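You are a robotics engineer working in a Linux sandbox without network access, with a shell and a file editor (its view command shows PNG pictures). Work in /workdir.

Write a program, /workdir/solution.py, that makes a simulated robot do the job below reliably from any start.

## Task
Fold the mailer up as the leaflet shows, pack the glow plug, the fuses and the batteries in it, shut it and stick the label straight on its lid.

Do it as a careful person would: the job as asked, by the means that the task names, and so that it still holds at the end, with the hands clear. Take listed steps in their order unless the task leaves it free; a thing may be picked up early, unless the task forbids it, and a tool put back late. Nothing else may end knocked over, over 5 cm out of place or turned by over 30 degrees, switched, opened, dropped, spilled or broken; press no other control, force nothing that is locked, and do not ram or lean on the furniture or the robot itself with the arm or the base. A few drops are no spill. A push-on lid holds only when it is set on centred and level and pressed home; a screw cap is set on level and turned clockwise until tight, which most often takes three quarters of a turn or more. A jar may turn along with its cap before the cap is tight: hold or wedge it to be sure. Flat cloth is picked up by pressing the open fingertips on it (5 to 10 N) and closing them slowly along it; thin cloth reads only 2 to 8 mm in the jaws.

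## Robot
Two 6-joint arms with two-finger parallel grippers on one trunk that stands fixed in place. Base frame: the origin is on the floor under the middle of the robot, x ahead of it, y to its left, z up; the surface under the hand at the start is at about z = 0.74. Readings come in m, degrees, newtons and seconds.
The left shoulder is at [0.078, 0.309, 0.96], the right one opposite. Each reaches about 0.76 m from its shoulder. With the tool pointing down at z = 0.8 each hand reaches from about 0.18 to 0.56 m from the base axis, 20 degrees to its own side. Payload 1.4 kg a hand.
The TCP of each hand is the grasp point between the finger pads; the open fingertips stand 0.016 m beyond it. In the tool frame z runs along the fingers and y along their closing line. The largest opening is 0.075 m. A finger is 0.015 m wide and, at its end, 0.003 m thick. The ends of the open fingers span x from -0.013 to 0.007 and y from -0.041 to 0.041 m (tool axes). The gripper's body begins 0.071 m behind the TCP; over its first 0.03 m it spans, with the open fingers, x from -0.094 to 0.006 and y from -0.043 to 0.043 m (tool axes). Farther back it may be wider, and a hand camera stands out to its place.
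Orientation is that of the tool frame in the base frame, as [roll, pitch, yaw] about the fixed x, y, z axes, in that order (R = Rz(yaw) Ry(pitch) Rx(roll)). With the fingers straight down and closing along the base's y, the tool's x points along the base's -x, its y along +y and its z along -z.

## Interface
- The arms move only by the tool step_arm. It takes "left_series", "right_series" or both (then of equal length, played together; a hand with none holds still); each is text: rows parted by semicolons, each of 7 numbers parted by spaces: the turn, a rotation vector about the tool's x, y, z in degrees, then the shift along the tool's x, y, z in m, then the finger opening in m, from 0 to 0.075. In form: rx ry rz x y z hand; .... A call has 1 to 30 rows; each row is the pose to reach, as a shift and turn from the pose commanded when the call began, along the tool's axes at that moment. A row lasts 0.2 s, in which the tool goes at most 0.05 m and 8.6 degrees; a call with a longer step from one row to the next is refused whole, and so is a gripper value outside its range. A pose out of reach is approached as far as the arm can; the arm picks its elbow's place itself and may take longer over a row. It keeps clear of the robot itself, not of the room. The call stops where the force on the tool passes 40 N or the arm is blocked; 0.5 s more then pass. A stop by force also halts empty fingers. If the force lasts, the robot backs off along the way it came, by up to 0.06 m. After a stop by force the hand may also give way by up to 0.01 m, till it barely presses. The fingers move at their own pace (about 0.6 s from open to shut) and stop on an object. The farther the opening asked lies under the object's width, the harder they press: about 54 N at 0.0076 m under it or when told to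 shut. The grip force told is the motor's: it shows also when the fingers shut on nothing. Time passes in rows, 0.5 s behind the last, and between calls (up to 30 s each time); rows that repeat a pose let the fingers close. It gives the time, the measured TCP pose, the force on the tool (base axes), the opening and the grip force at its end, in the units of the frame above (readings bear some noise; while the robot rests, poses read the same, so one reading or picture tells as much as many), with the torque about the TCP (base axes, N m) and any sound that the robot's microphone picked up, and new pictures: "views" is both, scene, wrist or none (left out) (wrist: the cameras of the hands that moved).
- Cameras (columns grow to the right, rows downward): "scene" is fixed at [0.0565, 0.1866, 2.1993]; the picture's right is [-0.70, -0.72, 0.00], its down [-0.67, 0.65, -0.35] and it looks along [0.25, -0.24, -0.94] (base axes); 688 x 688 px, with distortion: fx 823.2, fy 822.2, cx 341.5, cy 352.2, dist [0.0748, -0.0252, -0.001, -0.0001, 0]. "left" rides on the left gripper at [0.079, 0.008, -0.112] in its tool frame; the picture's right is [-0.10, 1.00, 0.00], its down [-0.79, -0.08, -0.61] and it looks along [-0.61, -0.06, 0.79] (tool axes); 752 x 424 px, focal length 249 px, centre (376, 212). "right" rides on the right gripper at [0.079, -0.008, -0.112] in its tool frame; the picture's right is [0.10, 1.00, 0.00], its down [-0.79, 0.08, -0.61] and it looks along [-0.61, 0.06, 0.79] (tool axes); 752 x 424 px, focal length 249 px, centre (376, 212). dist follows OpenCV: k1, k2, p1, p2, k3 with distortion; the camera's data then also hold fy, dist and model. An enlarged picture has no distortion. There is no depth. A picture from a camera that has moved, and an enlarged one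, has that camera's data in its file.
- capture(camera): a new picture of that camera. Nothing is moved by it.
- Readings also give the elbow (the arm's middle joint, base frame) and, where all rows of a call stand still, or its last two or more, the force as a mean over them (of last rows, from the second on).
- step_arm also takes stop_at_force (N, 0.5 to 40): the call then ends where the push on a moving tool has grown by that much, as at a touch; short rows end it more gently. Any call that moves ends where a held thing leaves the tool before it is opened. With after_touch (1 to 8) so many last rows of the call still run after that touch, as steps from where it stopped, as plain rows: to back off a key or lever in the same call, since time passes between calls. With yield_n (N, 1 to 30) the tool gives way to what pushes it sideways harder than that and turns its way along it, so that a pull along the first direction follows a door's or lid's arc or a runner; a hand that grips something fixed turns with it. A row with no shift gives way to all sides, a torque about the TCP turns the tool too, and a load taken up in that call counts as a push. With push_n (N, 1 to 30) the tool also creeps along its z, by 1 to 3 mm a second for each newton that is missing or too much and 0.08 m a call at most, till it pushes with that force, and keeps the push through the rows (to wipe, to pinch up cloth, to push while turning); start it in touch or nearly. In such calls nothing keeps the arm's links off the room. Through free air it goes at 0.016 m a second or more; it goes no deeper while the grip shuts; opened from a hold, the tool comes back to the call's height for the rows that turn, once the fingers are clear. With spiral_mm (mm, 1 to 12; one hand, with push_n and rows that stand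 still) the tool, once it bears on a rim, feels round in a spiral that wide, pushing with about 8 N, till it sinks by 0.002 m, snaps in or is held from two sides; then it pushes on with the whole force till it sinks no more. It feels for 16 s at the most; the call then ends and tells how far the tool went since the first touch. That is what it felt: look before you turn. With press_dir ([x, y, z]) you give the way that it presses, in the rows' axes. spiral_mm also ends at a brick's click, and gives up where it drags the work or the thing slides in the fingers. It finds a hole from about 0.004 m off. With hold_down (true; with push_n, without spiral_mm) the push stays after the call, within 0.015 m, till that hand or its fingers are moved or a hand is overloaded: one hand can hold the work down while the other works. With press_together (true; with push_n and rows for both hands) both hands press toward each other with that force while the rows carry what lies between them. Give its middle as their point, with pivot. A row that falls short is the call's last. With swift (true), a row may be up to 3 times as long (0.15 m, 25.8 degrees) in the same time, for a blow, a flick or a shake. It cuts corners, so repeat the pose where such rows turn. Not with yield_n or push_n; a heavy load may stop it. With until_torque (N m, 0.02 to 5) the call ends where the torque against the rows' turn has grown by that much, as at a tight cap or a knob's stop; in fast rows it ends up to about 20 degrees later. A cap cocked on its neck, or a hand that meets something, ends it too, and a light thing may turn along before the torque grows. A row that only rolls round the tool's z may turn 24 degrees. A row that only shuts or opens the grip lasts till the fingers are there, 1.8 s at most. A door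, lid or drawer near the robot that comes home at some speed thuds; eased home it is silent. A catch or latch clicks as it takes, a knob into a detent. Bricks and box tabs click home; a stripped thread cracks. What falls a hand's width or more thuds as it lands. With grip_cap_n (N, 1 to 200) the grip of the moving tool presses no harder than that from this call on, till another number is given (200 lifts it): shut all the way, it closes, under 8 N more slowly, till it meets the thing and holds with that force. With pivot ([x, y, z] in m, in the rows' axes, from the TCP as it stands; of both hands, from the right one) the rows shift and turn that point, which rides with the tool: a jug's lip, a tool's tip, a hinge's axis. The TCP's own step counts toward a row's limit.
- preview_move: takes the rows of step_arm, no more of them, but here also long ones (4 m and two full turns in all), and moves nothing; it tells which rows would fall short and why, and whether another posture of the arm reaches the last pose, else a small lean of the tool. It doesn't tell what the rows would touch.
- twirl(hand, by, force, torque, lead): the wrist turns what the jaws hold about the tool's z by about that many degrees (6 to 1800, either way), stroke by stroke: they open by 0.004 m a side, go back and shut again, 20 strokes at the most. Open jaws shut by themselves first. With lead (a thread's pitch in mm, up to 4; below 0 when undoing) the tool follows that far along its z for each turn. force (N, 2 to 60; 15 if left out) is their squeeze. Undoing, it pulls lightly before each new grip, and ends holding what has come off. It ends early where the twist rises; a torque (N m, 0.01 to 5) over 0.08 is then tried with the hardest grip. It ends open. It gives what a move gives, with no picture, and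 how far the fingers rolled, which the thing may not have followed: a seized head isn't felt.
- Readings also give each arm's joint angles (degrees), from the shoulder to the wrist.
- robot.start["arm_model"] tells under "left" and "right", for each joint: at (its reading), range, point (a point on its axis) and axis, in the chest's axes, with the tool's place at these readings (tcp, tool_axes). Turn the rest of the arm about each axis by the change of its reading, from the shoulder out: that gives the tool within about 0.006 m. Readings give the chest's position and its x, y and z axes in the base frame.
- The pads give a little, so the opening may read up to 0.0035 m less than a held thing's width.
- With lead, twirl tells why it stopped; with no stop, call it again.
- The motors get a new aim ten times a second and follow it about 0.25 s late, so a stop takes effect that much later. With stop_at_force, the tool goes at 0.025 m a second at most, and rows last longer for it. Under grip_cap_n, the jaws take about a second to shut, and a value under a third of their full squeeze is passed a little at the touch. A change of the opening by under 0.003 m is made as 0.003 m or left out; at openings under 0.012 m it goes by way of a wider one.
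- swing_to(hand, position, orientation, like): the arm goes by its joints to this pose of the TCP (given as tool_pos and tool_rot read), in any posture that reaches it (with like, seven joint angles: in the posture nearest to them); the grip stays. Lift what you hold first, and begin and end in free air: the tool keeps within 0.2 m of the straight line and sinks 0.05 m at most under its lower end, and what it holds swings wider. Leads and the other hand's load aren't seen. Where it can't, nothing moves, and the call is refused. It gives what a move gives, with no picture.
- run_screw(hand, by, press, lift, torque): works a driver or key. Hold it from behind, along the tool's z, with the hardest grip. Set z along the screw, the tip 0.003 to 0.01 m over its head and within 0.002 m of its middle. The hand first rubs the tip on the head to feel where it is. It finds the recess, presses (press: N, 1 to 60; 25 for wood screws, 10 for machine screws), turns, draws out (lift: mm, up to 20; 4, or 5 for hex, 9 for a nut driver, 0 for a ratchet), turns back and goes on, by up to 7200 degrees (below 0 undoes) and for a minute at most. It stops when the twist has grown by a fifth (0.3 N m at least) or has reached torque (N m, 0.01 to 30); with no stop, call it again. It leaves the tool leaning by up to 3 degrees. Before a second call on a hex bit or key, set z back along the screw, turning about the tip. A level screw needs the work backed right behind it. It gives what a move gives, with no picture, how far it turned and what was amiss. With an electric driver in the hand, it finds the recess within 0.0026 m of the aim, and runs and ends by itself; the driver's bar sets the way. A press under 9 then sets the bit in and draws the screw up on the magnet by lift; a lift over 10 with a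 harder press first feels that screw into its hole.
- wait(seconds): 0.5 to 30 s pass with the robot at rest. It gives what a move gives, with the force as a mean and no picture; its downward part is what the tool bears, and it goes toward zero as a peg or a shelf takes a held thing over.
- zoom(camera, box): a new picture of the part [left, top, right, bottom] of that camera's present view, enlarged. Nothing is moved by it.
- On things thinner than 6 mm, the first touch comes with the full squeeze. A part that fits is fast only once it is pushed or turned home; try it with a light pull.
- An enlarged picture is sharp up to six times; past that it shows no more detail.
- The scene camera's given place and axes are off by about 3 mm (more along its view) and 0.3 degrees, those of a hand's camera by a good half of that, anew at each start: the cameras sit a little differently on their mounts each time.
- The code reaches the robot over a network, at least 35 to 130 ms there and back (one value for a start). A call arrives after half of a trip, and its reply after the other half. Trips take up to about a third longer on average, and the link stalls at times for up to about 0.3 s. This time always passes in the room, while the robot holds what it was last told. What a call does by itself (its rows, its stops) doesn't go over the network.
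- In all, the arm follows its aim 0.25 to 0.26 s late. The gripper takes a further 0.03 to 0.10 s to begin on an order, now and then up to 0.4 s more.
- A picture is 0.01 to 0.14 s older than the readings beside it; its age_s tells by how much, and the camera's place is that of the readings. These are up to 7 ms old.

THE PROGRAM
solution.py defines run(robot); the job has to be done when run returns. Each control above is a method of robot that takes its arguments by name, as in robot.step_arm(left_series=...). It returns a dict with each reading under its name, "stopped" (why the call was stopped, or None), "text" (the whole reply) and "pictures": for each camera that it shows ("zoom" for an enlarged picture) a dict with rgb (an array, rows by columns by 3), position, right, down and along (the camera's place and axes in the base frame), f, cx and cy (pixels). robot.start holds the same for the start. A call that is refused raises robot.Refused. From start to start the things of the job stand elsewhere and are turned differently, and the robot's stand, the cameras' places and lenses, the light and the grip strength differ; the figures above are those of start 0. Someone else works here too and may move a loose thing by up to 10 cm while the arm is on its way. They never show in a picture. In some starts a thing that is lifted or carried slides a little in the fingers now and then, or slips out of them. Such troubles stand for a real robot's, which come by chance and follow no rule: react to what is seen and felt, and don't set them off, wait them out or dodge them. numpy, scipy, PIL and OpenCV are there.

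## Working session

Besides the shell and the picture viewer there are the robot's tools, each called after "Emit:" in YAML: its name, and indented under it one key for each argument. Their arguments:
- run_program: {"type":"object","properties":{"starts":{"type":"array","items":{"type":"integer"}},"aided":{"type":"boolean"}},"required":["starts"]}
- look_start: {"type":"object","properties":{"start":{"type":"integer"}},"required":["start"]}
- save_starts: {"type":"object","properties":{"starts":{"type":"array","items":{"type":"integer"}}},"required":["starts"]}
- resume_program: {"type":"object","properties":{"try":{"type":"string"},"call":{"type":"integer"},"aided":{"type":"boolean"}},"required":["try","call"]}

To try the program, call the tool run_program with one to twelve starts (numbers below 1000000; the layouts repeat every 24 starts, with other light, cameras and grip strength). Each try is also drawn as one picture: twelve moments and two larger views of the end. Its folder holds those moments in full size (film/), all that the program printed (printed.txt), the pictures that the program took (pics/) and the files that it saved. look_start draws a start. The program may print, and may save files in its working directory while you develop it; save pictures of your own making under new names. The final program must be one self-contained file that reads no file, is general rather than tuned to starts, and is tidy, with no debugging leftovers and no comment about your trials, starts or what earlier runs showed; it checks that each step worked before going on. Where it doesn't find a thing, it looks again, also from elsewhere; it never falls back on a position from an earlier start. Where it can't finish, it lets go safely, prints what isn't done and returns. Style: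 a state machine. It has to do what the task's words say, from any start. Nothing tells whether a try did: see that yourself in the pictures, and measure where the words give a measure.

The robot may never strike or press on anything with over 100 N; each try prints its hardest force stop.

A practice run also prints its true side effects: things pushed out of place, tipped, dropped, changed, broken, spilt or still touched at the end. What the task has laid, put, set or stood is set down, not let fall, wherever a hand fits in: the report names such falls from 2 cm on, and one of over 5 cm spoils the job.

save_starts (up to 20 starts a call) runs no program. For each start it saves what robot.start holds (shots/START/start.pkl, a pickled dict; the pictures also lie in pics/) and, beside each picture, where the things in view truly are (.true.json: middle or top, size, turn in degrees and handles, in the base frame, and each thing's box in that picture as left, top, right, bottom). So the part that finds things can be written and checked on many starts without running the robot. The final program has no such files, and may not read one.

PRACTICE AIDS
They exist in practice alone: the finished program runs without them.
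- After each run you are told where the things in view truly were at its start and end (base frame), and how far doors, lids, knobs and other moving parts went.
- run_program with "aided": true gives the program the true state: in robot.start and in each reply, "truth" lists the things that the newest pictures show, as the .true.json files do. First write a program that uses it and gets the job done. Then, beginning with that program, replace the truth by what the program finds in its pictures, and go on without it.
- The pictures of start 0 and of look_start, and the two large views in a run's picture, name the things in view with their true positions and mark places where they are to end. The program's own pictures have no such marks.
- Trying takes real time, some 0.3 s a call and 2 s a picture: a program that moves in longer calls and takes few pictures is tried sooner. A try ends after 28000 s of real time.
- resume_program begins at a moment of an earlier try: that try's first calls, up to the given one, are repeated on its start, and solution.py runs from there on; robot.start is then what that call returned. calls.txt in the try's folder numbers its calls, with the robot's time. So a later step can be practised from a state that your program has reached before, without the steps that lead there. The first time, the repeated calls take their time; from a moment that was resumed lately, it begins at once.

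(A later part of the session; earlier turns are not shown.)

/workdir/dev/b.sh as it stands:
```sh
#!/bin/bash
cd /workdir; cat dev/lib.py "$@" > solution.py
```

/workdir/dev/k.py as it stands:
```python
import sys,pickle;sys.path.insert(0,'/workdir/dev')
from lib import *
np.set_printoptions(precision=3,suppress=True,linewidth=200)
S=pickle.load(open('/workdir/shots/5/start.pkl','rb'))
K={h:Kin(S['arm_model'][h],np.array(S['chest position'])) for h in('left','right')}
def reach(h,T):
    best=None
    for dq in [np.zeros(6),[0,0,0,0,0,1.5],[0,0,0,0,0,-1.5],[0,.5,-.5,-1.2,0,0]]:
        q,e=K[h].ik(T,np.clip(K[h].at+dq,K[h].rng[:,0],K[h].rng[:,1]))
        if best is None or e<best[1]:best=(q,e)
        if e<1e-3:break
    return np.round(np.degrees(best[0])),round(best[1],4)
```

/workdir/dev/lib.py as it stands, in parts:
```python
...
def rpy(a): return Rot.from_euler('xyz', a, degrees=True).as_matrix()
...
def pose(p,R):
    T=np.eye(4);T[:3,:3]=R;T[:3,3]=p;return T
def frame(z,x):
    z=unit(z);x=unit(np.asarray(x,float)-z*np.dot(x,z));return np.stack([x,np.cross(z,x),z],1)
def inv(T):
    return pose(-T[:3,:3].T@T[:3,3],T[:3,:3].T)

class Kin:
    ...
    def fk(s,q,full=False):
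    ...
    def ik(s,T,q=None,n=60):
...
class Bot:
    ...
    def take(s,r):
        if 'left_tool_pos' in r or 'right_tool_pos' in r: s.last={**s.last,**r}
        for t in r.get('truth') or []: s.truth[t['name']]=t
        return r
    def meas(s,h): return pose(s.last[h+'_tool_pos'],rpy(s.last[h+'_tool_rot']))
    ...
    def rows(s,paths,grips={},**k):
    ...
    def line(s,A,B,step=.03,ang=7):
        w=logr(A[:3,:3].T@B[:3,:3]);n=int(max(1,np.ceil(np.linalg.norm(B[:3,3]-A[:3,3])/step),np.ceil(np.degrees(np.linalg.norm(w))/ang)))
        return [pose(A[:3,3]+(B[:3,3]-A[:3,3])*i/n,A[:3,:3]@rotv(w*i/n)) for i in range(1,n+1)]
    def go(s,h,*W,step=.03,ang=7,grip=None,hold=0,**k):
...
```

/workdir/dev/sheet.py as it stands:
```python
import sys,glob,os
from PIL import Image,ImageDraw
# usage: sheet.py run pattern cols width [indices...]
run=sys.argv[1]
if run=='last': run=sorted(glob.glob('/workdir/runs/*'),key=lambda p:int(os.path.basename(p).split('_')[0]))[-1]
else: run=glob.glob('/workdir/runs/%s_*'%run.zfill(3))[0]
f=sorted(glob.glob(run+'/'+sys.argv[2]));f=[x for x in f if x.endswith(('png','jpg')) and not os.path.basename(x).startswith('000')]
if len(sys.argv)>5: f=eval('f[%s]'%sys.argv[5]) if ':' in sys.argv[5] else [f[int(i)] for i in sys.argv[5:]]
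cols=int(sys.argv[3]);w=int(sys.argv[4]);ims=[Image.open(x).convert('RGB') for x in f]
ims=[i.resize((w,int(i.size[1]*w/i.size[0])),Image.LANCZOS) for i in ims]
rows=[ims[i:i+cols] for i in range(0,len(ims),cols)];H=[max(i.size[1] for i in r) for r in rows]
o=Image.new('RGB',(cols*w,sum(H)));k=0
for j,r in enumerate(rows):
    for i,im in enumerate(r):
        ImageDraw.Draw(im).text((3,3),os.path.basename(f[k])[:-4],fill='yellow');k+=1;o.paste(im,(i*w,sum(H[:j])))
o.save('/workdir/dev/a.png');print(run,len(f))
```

Emit:
run_program:
  starts: [5]

```text
start 5: the program ran to its end; ended at 18 s after 9 calls; force stops 0; side effects: none; picture: runs/006_start5/film.png
truly, at the start (base frame, m): mailer middle [0.384, -0.03, 0.741], turned -87.0 degrees; glow plug middle [0.316, 0.297, 0.749], turned -17.0 degrees; mailer inside top [0.388, -0.03, 0.743], turned -87.0 degrees; fuses middle [0.569, 0.198, 0.748], turned -48.0 degrees; batteries middle [0.426, 0.321, 0.748], turned -30.0 degrees; label middle [0.497, -0.377, 0.815], turned -55.0 degrees; mailer front wall middle [0.298, -0.035, 0.741], turned to 0.0 degrees (shut 90.0, open 0.0); mailer right front ear middle [0.306, -0.149, 0.741], turned to -0.0 degrees (shut 90.0, open 0.0); mailer left inner wall middle [0.373, 0.156, 0.741], turned to 0.0 degrees (shut 90.0, open 0.0); mailer right outer wall middle [0.391, -0.152, 0.741], turned to -0.0 degrees (shut 90.0, open 0.0); mailer left wall top middle [0.375, 0.125, 0.741], turned to 0.0 degrees (shut 90.0, open 0.0); mailer right wall top middle [0.392, -0.185, 0.741], turned to 0.0 degrees (shut 90.0, open 0.0); mailer left outer wall middle [0.377, 0.092, 0.741], turned to -0.0 degrees (shut 90.0, open 0.0); mailer right inner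 wall middle [0.394, -0.216, 0.741], turned to 0.0 degrees (shut 90.0, open 0.0); mailer back wall middle [0.469, -0.025, 0.741], turned to -0.0 degrees (shut 90.0, open 0.0); mailer right back ear middle [0.474, -0.14, 0.741], turned to 0.0 degrees (shut 90.0, open 0.0)
truly, at the end (base frame, m): mailer middle [0.384, -0.03, 0.741], turned -87.0 degrees; glow plug middle [0.316, 0.297, 0.749], turned -17.0 degrees; mailer inside top [0.388, -0.03, 0.743], turned -87.0 degrees; fuses middle [0.569, 0.198, 0.748], turned -48.0 degrees; batteries middle [0.426, 0.321, 0.748], turned -30.0 degrees; label middle [0.497, -0.377, 0.815], turned -55.0 degrees; leaflet middle [0.818, -0.054, 0.873], turned -108.0 degrees; mailer tuck flap middle [0.633, -0.016, 0.741], turned to -0.0 degrees (shut 90.0, open 0.0); mailer lid middle [0.553, -0.02, 0.741], turned to -0.0 degrees (shut 90.0, open 0.0); mailer right lid wing middle [0.56, -0.123, 0.741], turned to 0.0 degrees (shut 90.0, open 0.0); mailer left lid wing middle [0.548, 0.083, 0.741], turned to 0.0 degrees (shut 90.0, open 0.0); mailer back wall middle [0.469, -0.025, 0.741], turned to -0.0 degrees (shut 90.0, open 0.0); mailer right back ear middle [0.474, -0.14, 0.741], turned to 0.0 degrees (shut 90.0, open 0.0); mailer left back ear middle [0.461, 0.089, 0.741], turned to 0.0 degrees (shut 90.0, open 0.0); mailer right outer wall middle [0.391, -0.152, 0.741], turned to -0.0 degrees (shut 90.0, open 0.0); mailer right wall top middle [0.392, -0.185, 0.741], turned to 0.0 degrees (shut 90.0, open 0.0)
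truly, parts that move: mailer front wall turns from 90 (shut) to 0 (open) degrees: 0 at the start, 0 to 0 on the way, 0 at the end; mailer right front ear turns from 90 (shut) to 0 (open) degrees: -0 at the start, -0 to -0 on the way, -0 at the end; mailer left inner wall turns from 90 (shut) to 0 (open) degrees: 0 at the start, 0 to 0 on the way, 0 at the end; mailer right outer wall turns from 90 (shut) to 0 (open) degrees: -0 at the start, -0 to -0 on the way, -0 at the end; mailer left wall top turns from 90 (shut) to 0 (open) degrees: 0 at the start, 0 to 0 on the way, 0 at the end; mailer right wall top turns from 90 (shut) to 0 (open) degrees: 0 at the start, 0 to 0 on the way, 0 at the end; mailer left outer wall turns from 90 (shut) to 0 (open) degrees: -0 at the start, -0 to -0 on the way, -0 at the end; mailer right inner wall turns from 90 (shut) to 0 (open) degrees: 0 at the start, 0 to 0 on the way, 0 at the end
 right t 6.6 pos [ 648.3  -49.1 1071.2] m-c [-1.7  0.9  1.2] [ 0.4  1.1 -0.1] F [-4.3, -1.5, 1.0] w 0.075
[[0.5777558753265126, -0.4148754725695435, 0.702905748152548, 0.6483], [-0.09150754095780225, 0.8228293072879291, 0.5608728028848634, -0.0491], [-0.8110638189893267, -0.38836873371612274, 0.4374302323779005, 1.0712], [0.0, 0.0, 0.0, 1.0]]
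 right t 10.5 pos [ 649.3  -51.  1073. ] m-c [-0.7 -1.   3. ] [-0.1  1.1  0.4] F [-4.0, -2.0, 2.6] w 0.075
[[0.422668827029596, 0.5787451085879343, 0.6974275316783569, 0.6493], [-0.8154108277792469, -0.09301814488570709, 0.5713604874878773, -0.051], [0.3955455025629651, -0.8101862279794452, 0.43259915787556685, 1.073], [0.0, 0.0, 0.0, 1.0]]
 right t 14.3 pos [ 651.6  -45.6 1058.6] m-c [  1.6   4.4 -11.4] [-0.4 -0.  -0.3] F [3.4, 2.2, -2.7] w 0.0
[[0.5926721006793589, -0.40575765631359473, 0.6957733146788652, 0.6516], [-0.10450408206293471, 0.8177978598156271, 0.5659377680568455, -0.0456], [-0.798635510047293, -0.4081266774224385, 0.4422826440949515, 1.0586], [0.0, 0.0, 0.0, 1.0]]
 right t 18.2 pos [ 644.6  -48.3 1080.7] m-c [-5.4  1.7 10.7] [ 0.  -1.4 -0.4] F [-5.2, -1.0, 1.7] w 0.0
[[-0.3938043672456063, -0.6121182066653323, 0.6857327623842293, 0.6446], [0.821933119542043, 0.09948648652351827, 0.5608283034932281, -0.0483], [-0.4115143586051089, 0.7844831037492294, 0.46394201425803466, 1.0807], [0.0, 0.0, 0.0, 1.0]]
```

```bash
cd /workdir; cat > /tmp/t.py <<'E'
import json,numpy as np,cv2,glob
run=sorted(glob.glob('/workdir/runs/*'))[-1]
Ts=[np.array(eval(l)) for l in open(run+'/printed.txt') if l.startswith('[[')]
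out=[]
for T,f,ax in zip(Ts,sorted(glob.glob(run+'/pics/*zoom.png')),[1,0,1,0]):
    c=json.load(open(f[:-3]+'json'));im=cv2.imread(f);S=3.5
    u,v=np.meshgrid(np.arange(-110*S,100*S)/S/1000,np.arange(-150*S,40*S)/S/1000)
    P=T[:3,3]+u[...,None]*T[:3,ax]+v[...,None]*T[:3,2]
    d=P-np.array(c['position']);z=d@np.array(c['along'])
    o=cv2.remap(im,(c['cx']+c['f']*(d@np.array(c['right']))/z).astype('f'),(c['cy']+c['f']*(d@np.array(c['down']))/z).astype('f'),cv2.INTER_CUBIC)
    o=(255*(o/255.)**.6).astype('uint8')
    for x in range(-100,100,20):
        for y in range(-140,40,20): cv2.circle(o,(int((x+110)*S),int((y+150)*S)),2 if x or y else 4,(0,255,255),-1)
    out.append(o)
cv2.imwrite('/workdir/dev/a.png',np.vstack([np.hstack(out[:2]),np.hstack(out[2:])]))
E
python3 /tmp/t.py
```

```text
(no output)
```

View /workdir/dev/a.png

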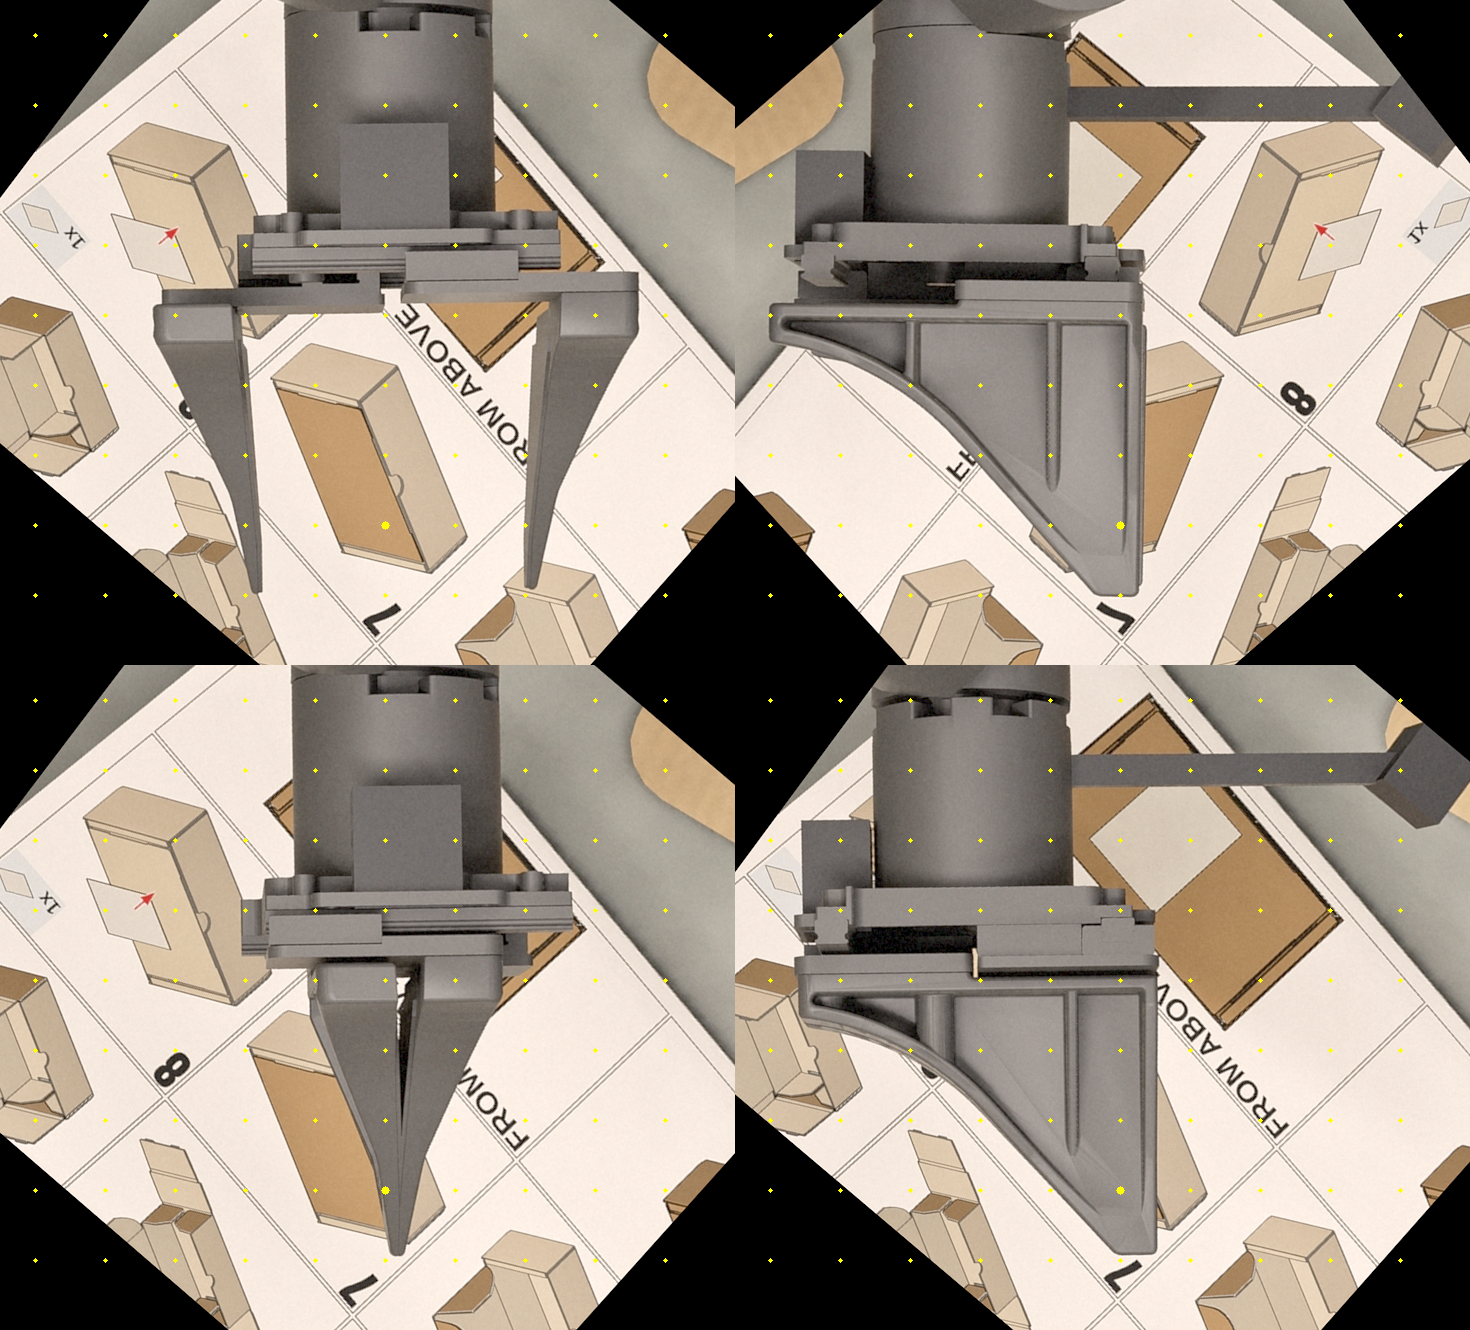

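```bash
cd /workdir
cat >> dev/lib.py <<'E'
    def M(s):
        m=s.truth['mailer'];return pose([m['centre'][0],m['centre'][1],.74],rpy([0,0,m['yaw']]))
    def zoom(s,p,r):
        c=s.r.start['pictures']['scene'];d=np.array(p)-c['position'];z=d@c['along'];u=c['cx']+c['f']*(d@c['right'])/z;v=c['cy']+c['f']*(d@c['down'])/z;r=r*c['f']/z
        return s.take(s.r.zoom(camera='scene',box=[int(max(0,u-r)),int(max(0,v-r)),int(min(688,u+r)),int(min(688,v+r))]))
    def ang(s,r=None):
        T=(r or s.last).get('truth') or []
        print('   ',{t['name'][7:]:t['now'] for t in T if abs(t.get('now',0))>.4},[(t['centre'],t['yaw'],t['tilt']) for t in T if t['name']=='mailer'])
def tip(M,p,z=(0,0,-1),x=(1,0,0),off=(0,0,16)):
    R=M[:3,:3]@frame(z,x);return pose(M[:3,:3]@(np.array(p)/1000)+M[:3,3]-R@(np.array(off)/1000),R)
def lean(az,a):
    az,a=np.radians([az,a]);return np.array([np.cos(az)*np.sin(a),np.sin(az)*np.sin(a),-np.cos(a)])
def dirn(az): return np.array([np.cos(np.radians(az)),np.sin(np.radians(az)),0])
def where(b,h,M,off=(0,0,16)):
    T=inv(M)@b.meas(h);return np.round(T[:3,3]*1000+T[:3,:3]@np.array(off),1)
E
cat > dev/e2.py <<'E'
def run(robot):
    b=Bot(robot);b.take(robot.start);M=b.M()
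    L=lambda p:tip(M,p,lean(0,30),dirn(180))
    R=lambda p:tip(M,p,lean(120,25),dirn(0))
    b.go('right',R([50,-128,60]),grip=0)
    b.go('left',L([-55,0,60]),grip=0,hold=2)
    for z in [20,10,0,-10,-20,-30]:
        b.go('left',L([-55,0,z]),step=.01,hold=2);print(z,where(b,'left',M),b.last['left_contact_force'])
    for z in [20,10,0,-5,-10]:
        b.go('right',R([50,-128,z]),step=.01,hold=2);print(z,where(b,'right',M),b.last['right_contact_force'])
    b.zoom(M[:3,3],.2)
    for y,z in [(-120,-8),(-112,-8),(-104,-8),(-98,-6),(-98,0),(-98,8),(-97,16),(-95,24),(-90,32),(-84,38),(-75,40),(-65,40),(-55,40),(-45,40),(-35,40),(-25,40),(-45,40),(-60,40),(-80,40),(-120,40)]:
        b.go('right',R([50,y,z]),step=.004,hold=1,**({'views':'wrist'} if (y,z) in[(-98,-6),(-97,16),(-55,40)] else {}));print(y,z,where(b,'right',M),b.last['right_contact_force']);b.ang()
    b.take(robot.wait(seconds=5));b.ang()
    b.ang(b.zoom(M[:3,3],.2))
E
dev/b.sh dev/e2.py
```

```text
(no output)
```

Emit:
run_program:
  starts: [5]
  aided: true

```text
start 5: the program ran to its end; ended at 58 s after 36 calls; force stops 0; side effects: order mailer is still touched; picture: runs/007_start5/film.png
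truly, at the start (base frame, m): mailer middle [0.384, -0.03, 0.741], turned -87.0 degrees; glow plug middle [0.316, 0.297, 0.749], turned -17.0 degrees; mailer inside top [0.388, -0.03, 0.743], turned -87.0 degrees; fuses middle [0.569, 0.198, 0.748], turned -48.0 degrees; batteries middle [0.426, 0.321, 0.748], turned -30.0 degrees; label middle [0.497, -0.377, 0.815], turned -55.0 degrees; mailer front wall middle [0.298, -0.035, 0.741], turned to 0.0 degrees (shut 90.0, open 0.0); mailer right front ear middle [0.306, -0.149, 0.741], turned to -0.0 degrees (shut 90.0, open 0.0); mailer left inner wall middle [0.373, 0.156, 0.741], turned to 0.0 degrees (shut 90.0, open 0.0); mailer right outer wall middle [0.391, -0.152, 0.741], turned to -0.0 degrees (shut 90.0, open 0.0); mailer left wall top middle [0.375, 0.125, 0.741], turned to 0.0 degrees (shut 90.0, open 0.0); mailer right wall top middle [0.392, -0.185, 0.741], turned to 0.0 degrees (shut 90.0, open 0.0); mailer left outer wall middle [0.377, 0.092, 0.741], turned to -0.0 degrees (shut 90.0, open 0.0); mailer right inner wall middle [0.394, -0.216, 0.741], turned to 0.0 degrees (shut 90.0, open 0.0); mailer back wall middle [0.469, -0.025, 0.741], turned to -0.0 degrees (shut 90.0, open 0.0); mailer right back ear middle [0.474, -0.14, 0.741], turned to 0.0 degrees (shut 90.0, open 0.0)
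truly, at the end (base frame, m): mailer middle [0.386, -0.032, 0.741], turned -87.0 degrees; glow plug middle [0.316, 0.297, 0.749], turned -17.0 degrees; mailer inside top [0.39, -0.032, 0.743], turned -87.0 degrees; fuses middle [0.569, 0.198, 0.748], turned -48.0 degrees; batteries middle [0.426, 0.321, 0.748], turned -30.0 degrees; label middle [0.497, -0.377, 0.815], turned -55.0 degrees; mailer left outer wall middle [0.378, 0.09, 0.742], turned to 0.0 degrees (shut 90.0, open 0.0); mailer front wall middle [0.3, -0.037, 0.742], turned to 0.0 degrees (shut 90.0, open 0.0); mailer right front ear middle [0.308, -0.152, 0.742], turned to 0.0 degrees (shut 90.0, open 0.0); mailer left back ear middle [0.463, 0.087, 0.742], turned to 0.0 degrees (shut 90.0, open 0.0); mailer left wall top middle [0.376, 0.122, 0.742], turned to -0.0 degrees (shut 90.0, open 0.0); mailer back wall middle [0.471, -0.027, 0.741], turned to 0.0 degrees (shut 90.0, open 0.0); mailer left front ear middle [0.295, 0.077, 0.742], turned to 0.0 degrees (shut 90.0, open 0.0); mailer left inner wall middle [0.374, 0.154, 0.742], turned to -0.0 degrees (shut 90.0, open 0.0); mailer right outer wall middle [0.393, -0.155, 0.742], turned to 0.0 degrees (shut 90.0, open 0.0); mailer left lid wing middle [0.549, 0.081, 0.742], turned to 0.0 degrees (shut 90.0, open 0.0)
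truly, parts that move: mailer front wall turns from 90 (shut) to 0 (open) degrees: 0 at the start, 0 to 0 on the way, 0 at the end; mailer right front ear turns from 90 (shut) to 0 (open) degrees: -0 at the start, -0 to -0 on the way, 0 at the end; mailer left inner wall turns from 90 (shut) to 0 (open) degrees: 0 at the start, 0 to 0 on the way, -0 at the end; mailer right outer wall turns from 90 (shut) to 0 (open) degrees: -0 at the start, -0 to -0 on the way, 0 at the end; mailer left wall top turns from 90 (shut) to 0 (open) degrees: 0 at the start, 0 to 0 on the way, -0 at the end; mailer right wall top turns from 90 (shut) to 0 (open) degrees: 0 at the start, 0 to 0 on the way, -0 at the end; mailer left outer wall turns from 90 (shut) to 0 (open) degrees: -0 at the start, -0 to -0 on the way, 0 at the end; mailer right inner wall turns from 90 (shut) to 0 (open) degrees: 0 at the start, 0 to 0 on the way, 0 at the end
20 [-55.8   6.1  28.2] [0.8, -0.4, 1.6]
10 [-54.8   7.4  19.4] [-0.2, 0.4, 1.1]
0 [-55.4   6.6   8.9] [1.1, 0.7, 2.1]
-10 [-54.7   6.7   7.4] [-0.3, 2.2, 8.8]
-20 [-54.8   7.    6.6] [-4.4, 5.2, 14.7]
-30 [-54.7   7.1   6. ] [-5.9, 8.1, 22.6]
20 [  45.9 -126.2   24.8] [0.3, -0.5, 2.6]
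10 [  45.8 -125.9   14.5] [0.1, 0.1, 1.2]
0 [  45.8 -126.1    4.5] [-0.4, 0.4, 2.2]
-5 [  45.9 -125.9    2.5] [-3.2, -1.2, 9.9]
-10 [  46.6 -125.5    2.1] [-5.7, -1.8, 17.0]
-120 -8 [  47.  -125.1    1.8] [-11.0, -1.8, 17.9]
    {} [([0.384, -0.03, 0.741], -87.0, 0)]
-112 -8 [  47.3 -124.2    1.7] [-15.0, -3.4, 26.5]
    {} [([0.384, -0.03, 0.741], -87.0, 0)]
-104 -8 [  47.7 -123.7    1.5] [-19.0, -2.6, 30.6]
    {} [([0.384, -0.03, 0.741], -87.0, 0)]
-98 -6 [  47.8 -123.3    1.5] [-18.7, -2.0, 29.3]
    {} [([0.384, -0.03, 0.741], -87.0, 0)]
-98 0 [  47.7 -123.4    1.9] [-14.9, -1.9, 20.3]
    {} [([0.384, -0.031, 0.741], -87.0, 0)]
-98 8 [  47.5 -123.5    2.6] [-10.9, -0.5, 10.5]
    {} [([0.384, -0.031, 0.741], -87.0, 0)]
-97 16 [  55.  -107.9    7.1] [-1.1, -1.0, -0.9]
    {} [([0.385, -0.032, 0.741], -87.0, 0)]
-95 24 [  52.5 -102.2   16. ] [-1.2, 0.2, -3.0]
    {} [([0.385, -0.032, 0.741], -87.0, 0)]
-90 32 [ 53.1 -97.6  23.7] [-1.0, -0.2, -2.4]
    {} [([0.385, -0.032, 0.741], -87.0, 0)]
-84 38 [ 53.2 -91.   29.4] [-1.1, -0.2, -2.9]
    {} [([0.385, -0.032, 0.741], -87.0, 0)]
-75 40 [ 52.  -79.7  34.6] [-2.2, 0.4, -0.7]
    {} [([0.385, -0.032, 0.741], -87.0, 0)]
-65 40 [ 50.  -67.2  40.1] [-2.1, -0.8, 0.5]
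    {} [([0.385, -0.032, 0.741], -87.0, 0)]
-55 40 [ 49.6 -57.1  41.7] [-2.2, -2.5, 0.6]
    {} [([0.385, -0.032, 0.741], -87.0, 0)]
-45 40 [ 50.3 -47.3  42.2] [-1.9, -1.4, 0.8]
    {} [([0.385, -0.032, 0.741], -87.0, 0)]
-35 40 [ 48.7 -37.4  43. ] [-3.2, -1.7, 1.1]
    {} [([0.385, -0.032, 0.741], -87.0, 0)]
-25 40 [ 49.  -26.6  43. ] [-3.3, -1.1, 1.4]
    {} [([0.385, -0.032, 0.741], -87.0, 0)]
-45 40 [ 50.5 -43.4  35.3] [2.1, 1.5, -0.9]
    {} [([0.385, -0.032, 0.741], -87.0, 0)]
-60 40 [ 51.1 -60.5  34.4] [2.2, 2.3, -1.1]
    {} [([0.385, -0.032, 0.741], -87.0, 0)]
-80 40 [ 51.4 -80.8  34.9] [2.3, 1.4, -1.9]
    {} [([0.385, -0.032, 0.741], -87.0, 0)]
-120 40 [  51.3 -120.7   35.1] [2.5, 2.0, -2.2]
    {} [([0.385, -0.032, 0.741], -87.0, 0)]
    {} [([0.386, -0.032, 0.741], -87.0, 0)]
    {} [([0.386, -0.032, 0.741], -87.0, 0)]
```

```bash
cd /workdir; python3 dev/sheet.py last 'pics/*' 3 600; head -30 $(ls -d runs/*|tail -1)/printed.txt
```

```text
/workdir/runs/007_start5 5
20 [-55.8   6.1  28.2] [0.8, -0.4, 1.6]
10 [-54.8   7.4  19.4] [-0.2, 0.4, 1.1]
0 [-55.4   6.6   8.9] [1.1, 0.7, 2.1]
-10 [-54.7   6.7   7.4] [-0.3, 2.2, 8.8]
-20 [-54.8   7.    6.6] [-4.4, 5.2, 14.7]
-30 [-54.7   7.1   6. ] [-5.9, 8.1, 22.6]
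20 [  45.9 -126.2   24.8] [0.3, -0.5, 2.6]
10 [  45.8 -125.9   14.5] [0.1, 0.1, 1.2]
0 [  45.8 -126.1    4.5] [-0.4, 0.4, 2.2]
-5 [  45.9 -125.9    2.5] [-3.2, -1.2, 9.9]
-10 [  46.6 -125.5    2.1] [-5.7, -1.8, 17.0]
-120 -8 [  47.  -125.1    1.8] [-11.0, -1.8, 17.9]
    {} [([0.384, -0.03, 0.741], -87.0, 0)]
-112 -8 [  47.3 -124.2    1.7] [-15.0, -3.4, 26.5]
    {} [([0.384, -0.03, 0.741], -87.0, 0)]
-104 -8 [  47.7 -123.7    1.5] [-19.0, -2.6, 30.6]
    {} [([0.384, -0.03, 0.741], -87.0, 0)]
-98 -6 [  47.8 -123.3    1.5] [-18.7, -2.0, 29.3]
    {} [([0.384, -0.03, 0.741], -87.0, 0)]
-98 0 [  47.7 -123.4    1.9] [-14.9, -1.9, 20.3]
    {} [([0.384, -0.031, 0.741], -87.0, 0)]
-98 8 [  47.5 -123.5    2.6] [-10.9, -0.5, 10.5]
    {} [([0.384, -0.031, 0.741], -87.0, 0)]
-97 16 [  55.  -107.9    7.1] [-1.1, -1.0, -0.9]
    {} [([0.385, -0.032, 0.741], -87.0, 0)]
-95 24 [  52.5 -102.2   16. ] [-1.2, 0.2, -3.0]
    {} [([0.385, -0.032, 0.741], -87.0, 0)]
-90 32 [ 53.1 -97.6  23.7] [-1.0, -0.2, -2.4]
    {} [([0.385, -0.032, 0.741], -87.0, 0)]
-84 38 [ 53.2 -91.   29.4] [-1.1, -0.2, -2.9]
```

View /workdir/dev/a.png

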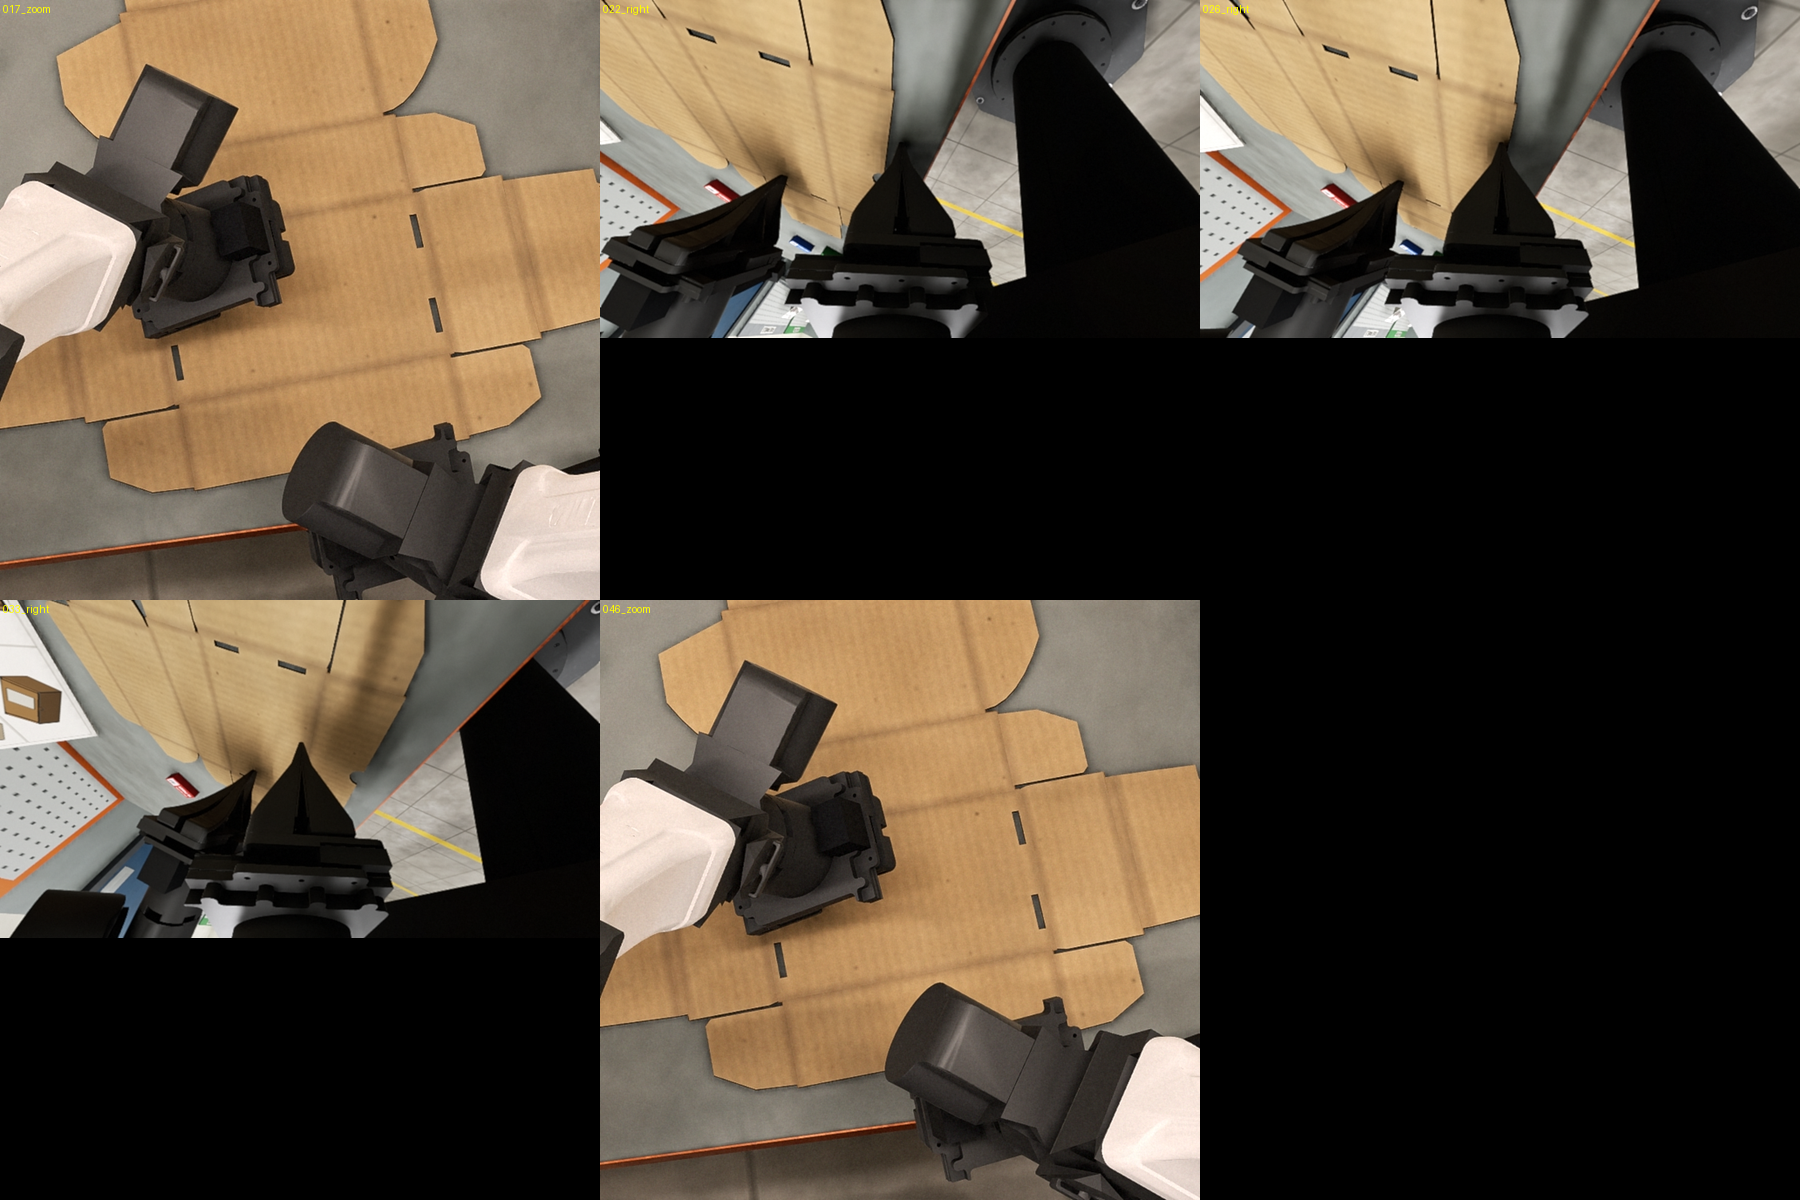

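```bash
cd /workdir; cat > dev/e3.py <<'E'
import pickle
def run(robot):
    b=Bot(robot);b.take(robot.start);rng=np.random.default_rng(1);log=[]
    K={h:Kin(robot.start['arm_model'][h],np.array(robot.start['chest position'])) for h in b.cmd}
    C={'left':pose([.38,.15,.86],frame(lean(-60,15),dirn(120))),'right':pose([.38,-.15,.86],frame(lean(60,15),dirn(-120)))}
    for h in C: b.go(h,C[h],grip=0)
    q0={h:K[h].ik(C[h])[0] for h in C}
    def mv(dq,n=2,hold=0,tag=''):
        P={}
        for h in C:
            P[h]=b.line(b.cmd[h],K[h].fk(q0[h]+np.radians(dq)),.03,6);
        m=max(n,*[len(p) for p in P.values()])
        for h in C: P[h]+=[P[h][-1]]*(m+hold-len(P[h]))
        b.rows(P)
        log.append((tag,dq.copy(),{h:b.cmd[h].copy() for h in C},{k:v for k,v in b.last.items() if k not in('pictures','truth','text','arm_model')}))
    for a in list(np.arange(0,4.1,.4))+list(np.arange(4,-2.1,-.4))+list(np.arange(-2,0.1,.4)): mv(np.array([1,1,1,1.5,1.5,1.5])*a,1,0,'ramp')
    for i in range(40): mv(rng.uniform(-1,1,6)*[5,5,5,12,12,12],1,0,'rand')
    dq=np.ones(6)*5
    mv(dq,1,0,'still')
    for i in range(3): mv(dq,5,0,'still')
    pickle.dump((log,robot.start['arm_model'],robot.start['chest position']),open('log.pkl','wb'))
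    print(b.last['text'])
E
dev/b.sh dev/e3.py
```

```text
(no output)
```

Emit:
run_program:
  starts: [5,29]

```text
start 5: the program ran to its end; ended at 89 s after 79 calls; force stops 0; side effects: none; picture: runs/008_start5/film.png
truly, at the start (base frame, m): mailer middle [0.384, -0.03, 0.741], turned -87.0 degrees; glow plug middle [0.316, 0.297, 0.749], turned -17.0 degrees; mailer inside top [0.388, -0.03, 0.743], turned -87.0 degrees; fuses middle [0.569, 0.198, 0.748], turned -48.0 degrees; batteries middle [0.426, 0.321, 0.748], turned -30.0 degrees; label middle [0.497, -0.377, 0.815], turned -55.0 degrees; mailer front wall middle [0.298, -0.035, 0.741], turned to 0.0 degrees (shut 90.0, open 0.0); mailer right front ear middle [0.306, -0.149, 0.741], turned to -0.0 degrees (shut 90.0, open 0.0); mailer left inner wall middle [0.373, 0.156, 0.741], turned to 0.0 degrees (shut 90.0, open 0.0); mailer right outer wall middle [0.391, -0.152, 0.741], turned to -0.0 degrees (shut 90.0, open 0.0); mailer left wall top middle [0.375, 0.125, 0.741], turned to 0.0 degrees (shut 90.0, open 0.0); mailer right wall top middle [0.392, -0.185, 0.741], turned to 0.0 degrees (shut 90.0, open 0.0); mailer left outer wall middle [0.377, 0.092, 0.741], turned to -0.0 degrees (shut 90.0, open 0.0); mailer right inner wall middle [0.394, -0.216, 0.741], turned to 0.0 degrees (shut 90.0, open 0.0); mailer back wall middle [0.469, -0.025, 0.741], turned to -0.0 degrees (shut 90.0, open 0.0); mailer right back ear middle [0.474, -0.14, 0.741], turned to 0.0 degrees (shut 90.0, open 0.0)
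truly, at the end (base frame, m): mailer middle [0.384, -0.03, 0.741], turned -87.0 degrees; glow plug middle [0.316, 0.297, 0.749], turned -17.0 degrees; mailer inside top [0.388, -0.03, 0.743], turned -87.0 degrees; fuses middle [0.569, 0.198, 0.748], turned -48.0 degrees; batteries middle [0.426, 0.321, 0.748], turned -30.0 degrees; label middle [0.497, -0.377, 0.815], turned -55.0 degrees; mailer right front ear middle [0.306, -0.149, 0.741], turned to -0.0 degrees (shut 90.0, open 0.0); mailer left inner wall middle [0.373, 0.156, 0.741], turned to 0.0 degrees (shut 90.0, open 0.0); mailer left wall top middle [0.375, 0.125, 0.741], turned to 0.0 degrees (shut 90.0, open 0.0); mailer right outer wall middle [0.391, -0.152, 0.741], turned to -0.0 degrees (shut 90.0, open 0.0); mailer right wall top middle [0.392, -0.185, 0.741], turned to 0.0 degrees (shut 90.0, open 0.0); mailer right inner wall middle [0.394, -0.216, 0.741], turned to 0.0 degrees (shut 90.0, open 0.0); mailer left front ear middle [0.293, 0.08, 0.741], turned to -0.0 degrees (shut 90.0, open 0.0); mailer left outer wall middle [0.377, 0.092, 0.741], turned to -0.0 degrees (shut 90.0, open 0.0); mailer front wall middle [0.298, -0.035, 0.741], turned to 0.0 degrees (shut 90.0, open 0.0); mailer right back ear middle [0.474, -0.14, 0.741], turned to 0.0 degrees (shut 90.0, open 0.0)
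truly, parts that move: mailer front wall turns from 90 (shut) to 0 (open) degrees: 0 at the start, 0 to 0 on the way, 0 at the end; mailer right front ear turns from 90 (shut) to 0 (open) degrees: -0 at the start, -0 to -0 on the way, -0 at the end; mailer left inner wall turns from 90 (shut) to 0 (open) degrees: 0 at the start, 0 to 0 on the way, 0 at the end; mailer right outer wall turns from 90 (shut) to 0 (open) degrees: -0 at the start, -0 to -0 on the way, -0 at the end; mailer left wall top turns from 90 (shut) to 0 (open) degrees: 0 at the start, 0 to 0 on the way, 0 at the end; mailer right wall top turns from 90 (shut) to 0 (open) degrees: 0 at the start, 0 to 0 on the way, 0 at the end; mailer left outer wall turns from 90 (shut) to 0 (open) degrees: -0 at the start, -0 to -0 on the way, -0 at the end; mailer right inner wall turns from 90 (shut) to 0 (open) degrees: 0 at the start, 0 to 0 on the way, 0 at the end
t: 89.4
left_tool_pos: [0.319, 0.1674, 0.8243]
left_tool_rot: [-176.3, -0.2, 120.9]
left_contact_force: [0.7, -0.4, 1.6]
left_mean force: [0.23, 0.67, 1.44]
left_moment: [0.05, 0.01, -0.01]
left_gripper_width: 0.0
left_grip_force: 38.7
left_joint angles: [29.6, 23.7, 0.0, 113.2, 45.1, 86.9, -29.5]
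left_elbow: [0.1699, 0.2381, 1.202]
right_tool_pos: [0.3199, -0.1662, 0.8248]
right_tool_rot: [176.6, 0.1, -121.0]
right_contact_force: [-0.4, -1.4, 1.7]
right_mean force: [0.1, -0.94, 1.46]
right_moment: [-0.03, 0.0, 0.03]
right_gripper_width: 0.0
right_grip_force: 38.1
right_joint angles: [29.7, 23.5, 0.0, 113.2, 44.9, 87.0, -29.3]
right_elbow: [0.1689, -0.2381, 1.2018]
left joints allow a turn about the tool's z of: [90.0, -150.0]
right joints allow a turn about the tool's z of: [150.0, -90.0]
chest position: [-0.0, -0.0001, 0.96]
chest axes: [[1.0, 0.0, 0.0], [0.0, 1.0, 0.0], [0.0, 0.0, 1.0]]

start 29: the program ran to its end; ended at 94 s after 79 calls; force stops 0; side effects: none; picture: runs/008_start29/film.png
truly, at the start (base frame, m): mailer middle [0.384, -0.03, 0.741], turned -87.0 degrees; glow plug middle [0.316, 0.297, 0.749], turned -17.0 degrees; mailer inside top [0.388, -0.03, 0.743], turned -87.0 degrees; fuses middle [0.569, 0.198, 0.748], turned -48.0 degrees; batteries middle [0.426, 0.321, 0.748], turned -30.0 degrees; label middle [0.497, -0.377, 0.815], turned -55.0 degrees; mailer left inner wall middle [0.373, 0.156, 0.741], turned to 0.0 degrees (shut 90.0, open 0.0); mailer left wall top middle [0.375, 0.125, 0.741], turned to 0.0 degrees (shut 90.0, open 0.0); mailer left outer wall middle [0.377, 0.092, 0.741], turned to -0.0 degrees (shut 90.0, open 0.0); mailer front wall middle [0.298, -0.035, 0.741], turned to 0.0 degrees (shut 90.0, open 0.0); mailer left back ear middle [0.461, 0.089, 0.741], turned to 0.0 degrees (shut 90.0, open 0.0); mailer left front ear middle [0.293, 0.08, 0.741], turned to -0.0 degrees (shut 90.0, open 0.0); mailer right front ear middle [0.306, -0.149, 0.741], turned to -0.0 degrees (shut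 90.0, open 0.0); mailer right outer wall middle [0.391, -0.152, 0.741], turned to -0.0 degrees (shut 90.0, open 0.0); mailer left lid wing middle [0.548, 0.083, 0.741], turned to 0.0 degrees (shut 90.0, open 0.0); mailer right wall top middle [0.392, -0.185, 0.741], turned to 0.0 degrees (shut 90.0, open 0.0)
truly, at the end (base frame, m): mailer middle [0.384, -0.03, 0.741], turned -87.0 degrees; glow plug middle [0.316, 0.297, 0.749], turned -17.0 degrees; mailer inside top [0.388, -0.03, 0.743], turned -87.0 degrees; fuses middle [0.569, 0.198, 0.748], turned -48.0 degrees; batteries middle [0.426, 0.321, 0.748], turned -30.0 degrees; label middle [0.497, -0.377, 0.815], turned -55.0 degrees; mailer right front ear middle [0.306, -0.149, 0.741], turned to -0.0 degrees (shut 90.0, open 0.0); mailer left inner wall middle [0.373, 0.156, 0.741], turned to 0.0 degrees (shut 90.0, open 0.0); mailer left wall top middle [0.375, 0.125, 0.741], turned to 0.0 degrees (shut 90.0, open 0.0); mailer right outer wall middle [0.391, -0.152, 0.741], turned to -0.0 degrees (shut 90.0, open 0.0); mailer right wall top middle [0.392, -0.185, 0.741], turned to 0.0 degrees (shut 90.0, open 0.0); mailer right inner wall middle [0.394, -0.216, 0.741], turned to 0.0 degrees (shut 90.0, open 0.0); mailer left outer wall middle [0.377, 0.092, 0.741], turned to -0.0 degrees (shut 90.0, open 0.0); mailer left front ear middle [0.293, 0.08, 0.741], turned to -0.0 degrees (shut 90.0, open 0.0); mailer front wall middle [0.298, -0.035, 0.741], turned to 0.0 degrees (shut 90.0, open 0.0); mailer right back ear middle [0.474, -0.14, 0.741], turned to 0.0 degrees (shut 90.0, open 0.0)
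truly, parts that move: mailer left inner wall turns from 90 (shut) to 0 (open) degrees: 0 at the start, 0 to 0 on the way, 0 at the end; mailer left wall top turns from 90 (shut) to 0 (open) degrees: 0 at the start, 0 to 0 on the way, 0 at the end; mailer left outer wall turns from 90 (shut) to 0 (open) degrees: -0 at the start, -0 to -0 on the way, -0 at the end; mailer front wall turns from 90 (shut) to 0 (open) degrees: 0 at the start, 0 to 0 on the way, 0 at the end; mailer left back ear turns from 90 (shut) to 0 (open) degrees: 0 at the start, 0 to 0 on the way, 0 at the end; mailer left front ear turns from 90 (shut) to 0 (open) degrees: -0 at the start, -0 to -0 on the way, -0 at the end; mailer right front ear turns from 90 (shut) to 0 (open) degrees: -0 at the start, -0 to -0 on the way, -0 at the end; mailer right outer wall turns from 90 (shut) to 0 (open) degrees: -0 at the start, -0 to -0 on the way, -0 at the end
t: 93.5
left_tool_pos: [0.3203, 0.1678, 0.824]
left_tool_rot: [-176.8, 0.0, 120.9]
left_contact_force: [-0.7, 0.9, 0.5]
left_mean force: [-0.08, 0.8, 1.19]
left_moment: [0.01, 0.0, -0.05]
left_gripper_width: 0.0
left_grip_force: 41.4
left_joint angles: [29.6, 23.6, 0.0, 113.4, 44.7, 87.2, -29.5]
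left_elbow: [0.1691, 0.2381, 1.202]
right_tool_pos: [0.3199, -0.1667, 0.8246]
right_tool_rot: [176.7, 0.1, -121.0]
right_contact_force: [0.7, -0.5, 1.7]
right_mean force: [0.3, -0.44, 1.51]
right_moment: [-0.03, 0.02, 0.02]
right_gripper_width: 0.0
right_grip_force: 34.4
right_joint angles: [29.7, 23.5, 0.0, 113.3, 44.7, 87.0, -29.4]
right_elbow: [0.1689, -0.2381, 1.202]
left joints allow a turn about the tool's z of: [90.0, -150.0]
right joints allow a turn about the tool's z of: [150.0, -90.0]
chest position: [0.0001, -0.0001, 0.9598]
chest axes: [[1.0, 0.0, 0.0], [0.0, 1.0, 0.0], [0.0, 0.0, 1.0]]
```

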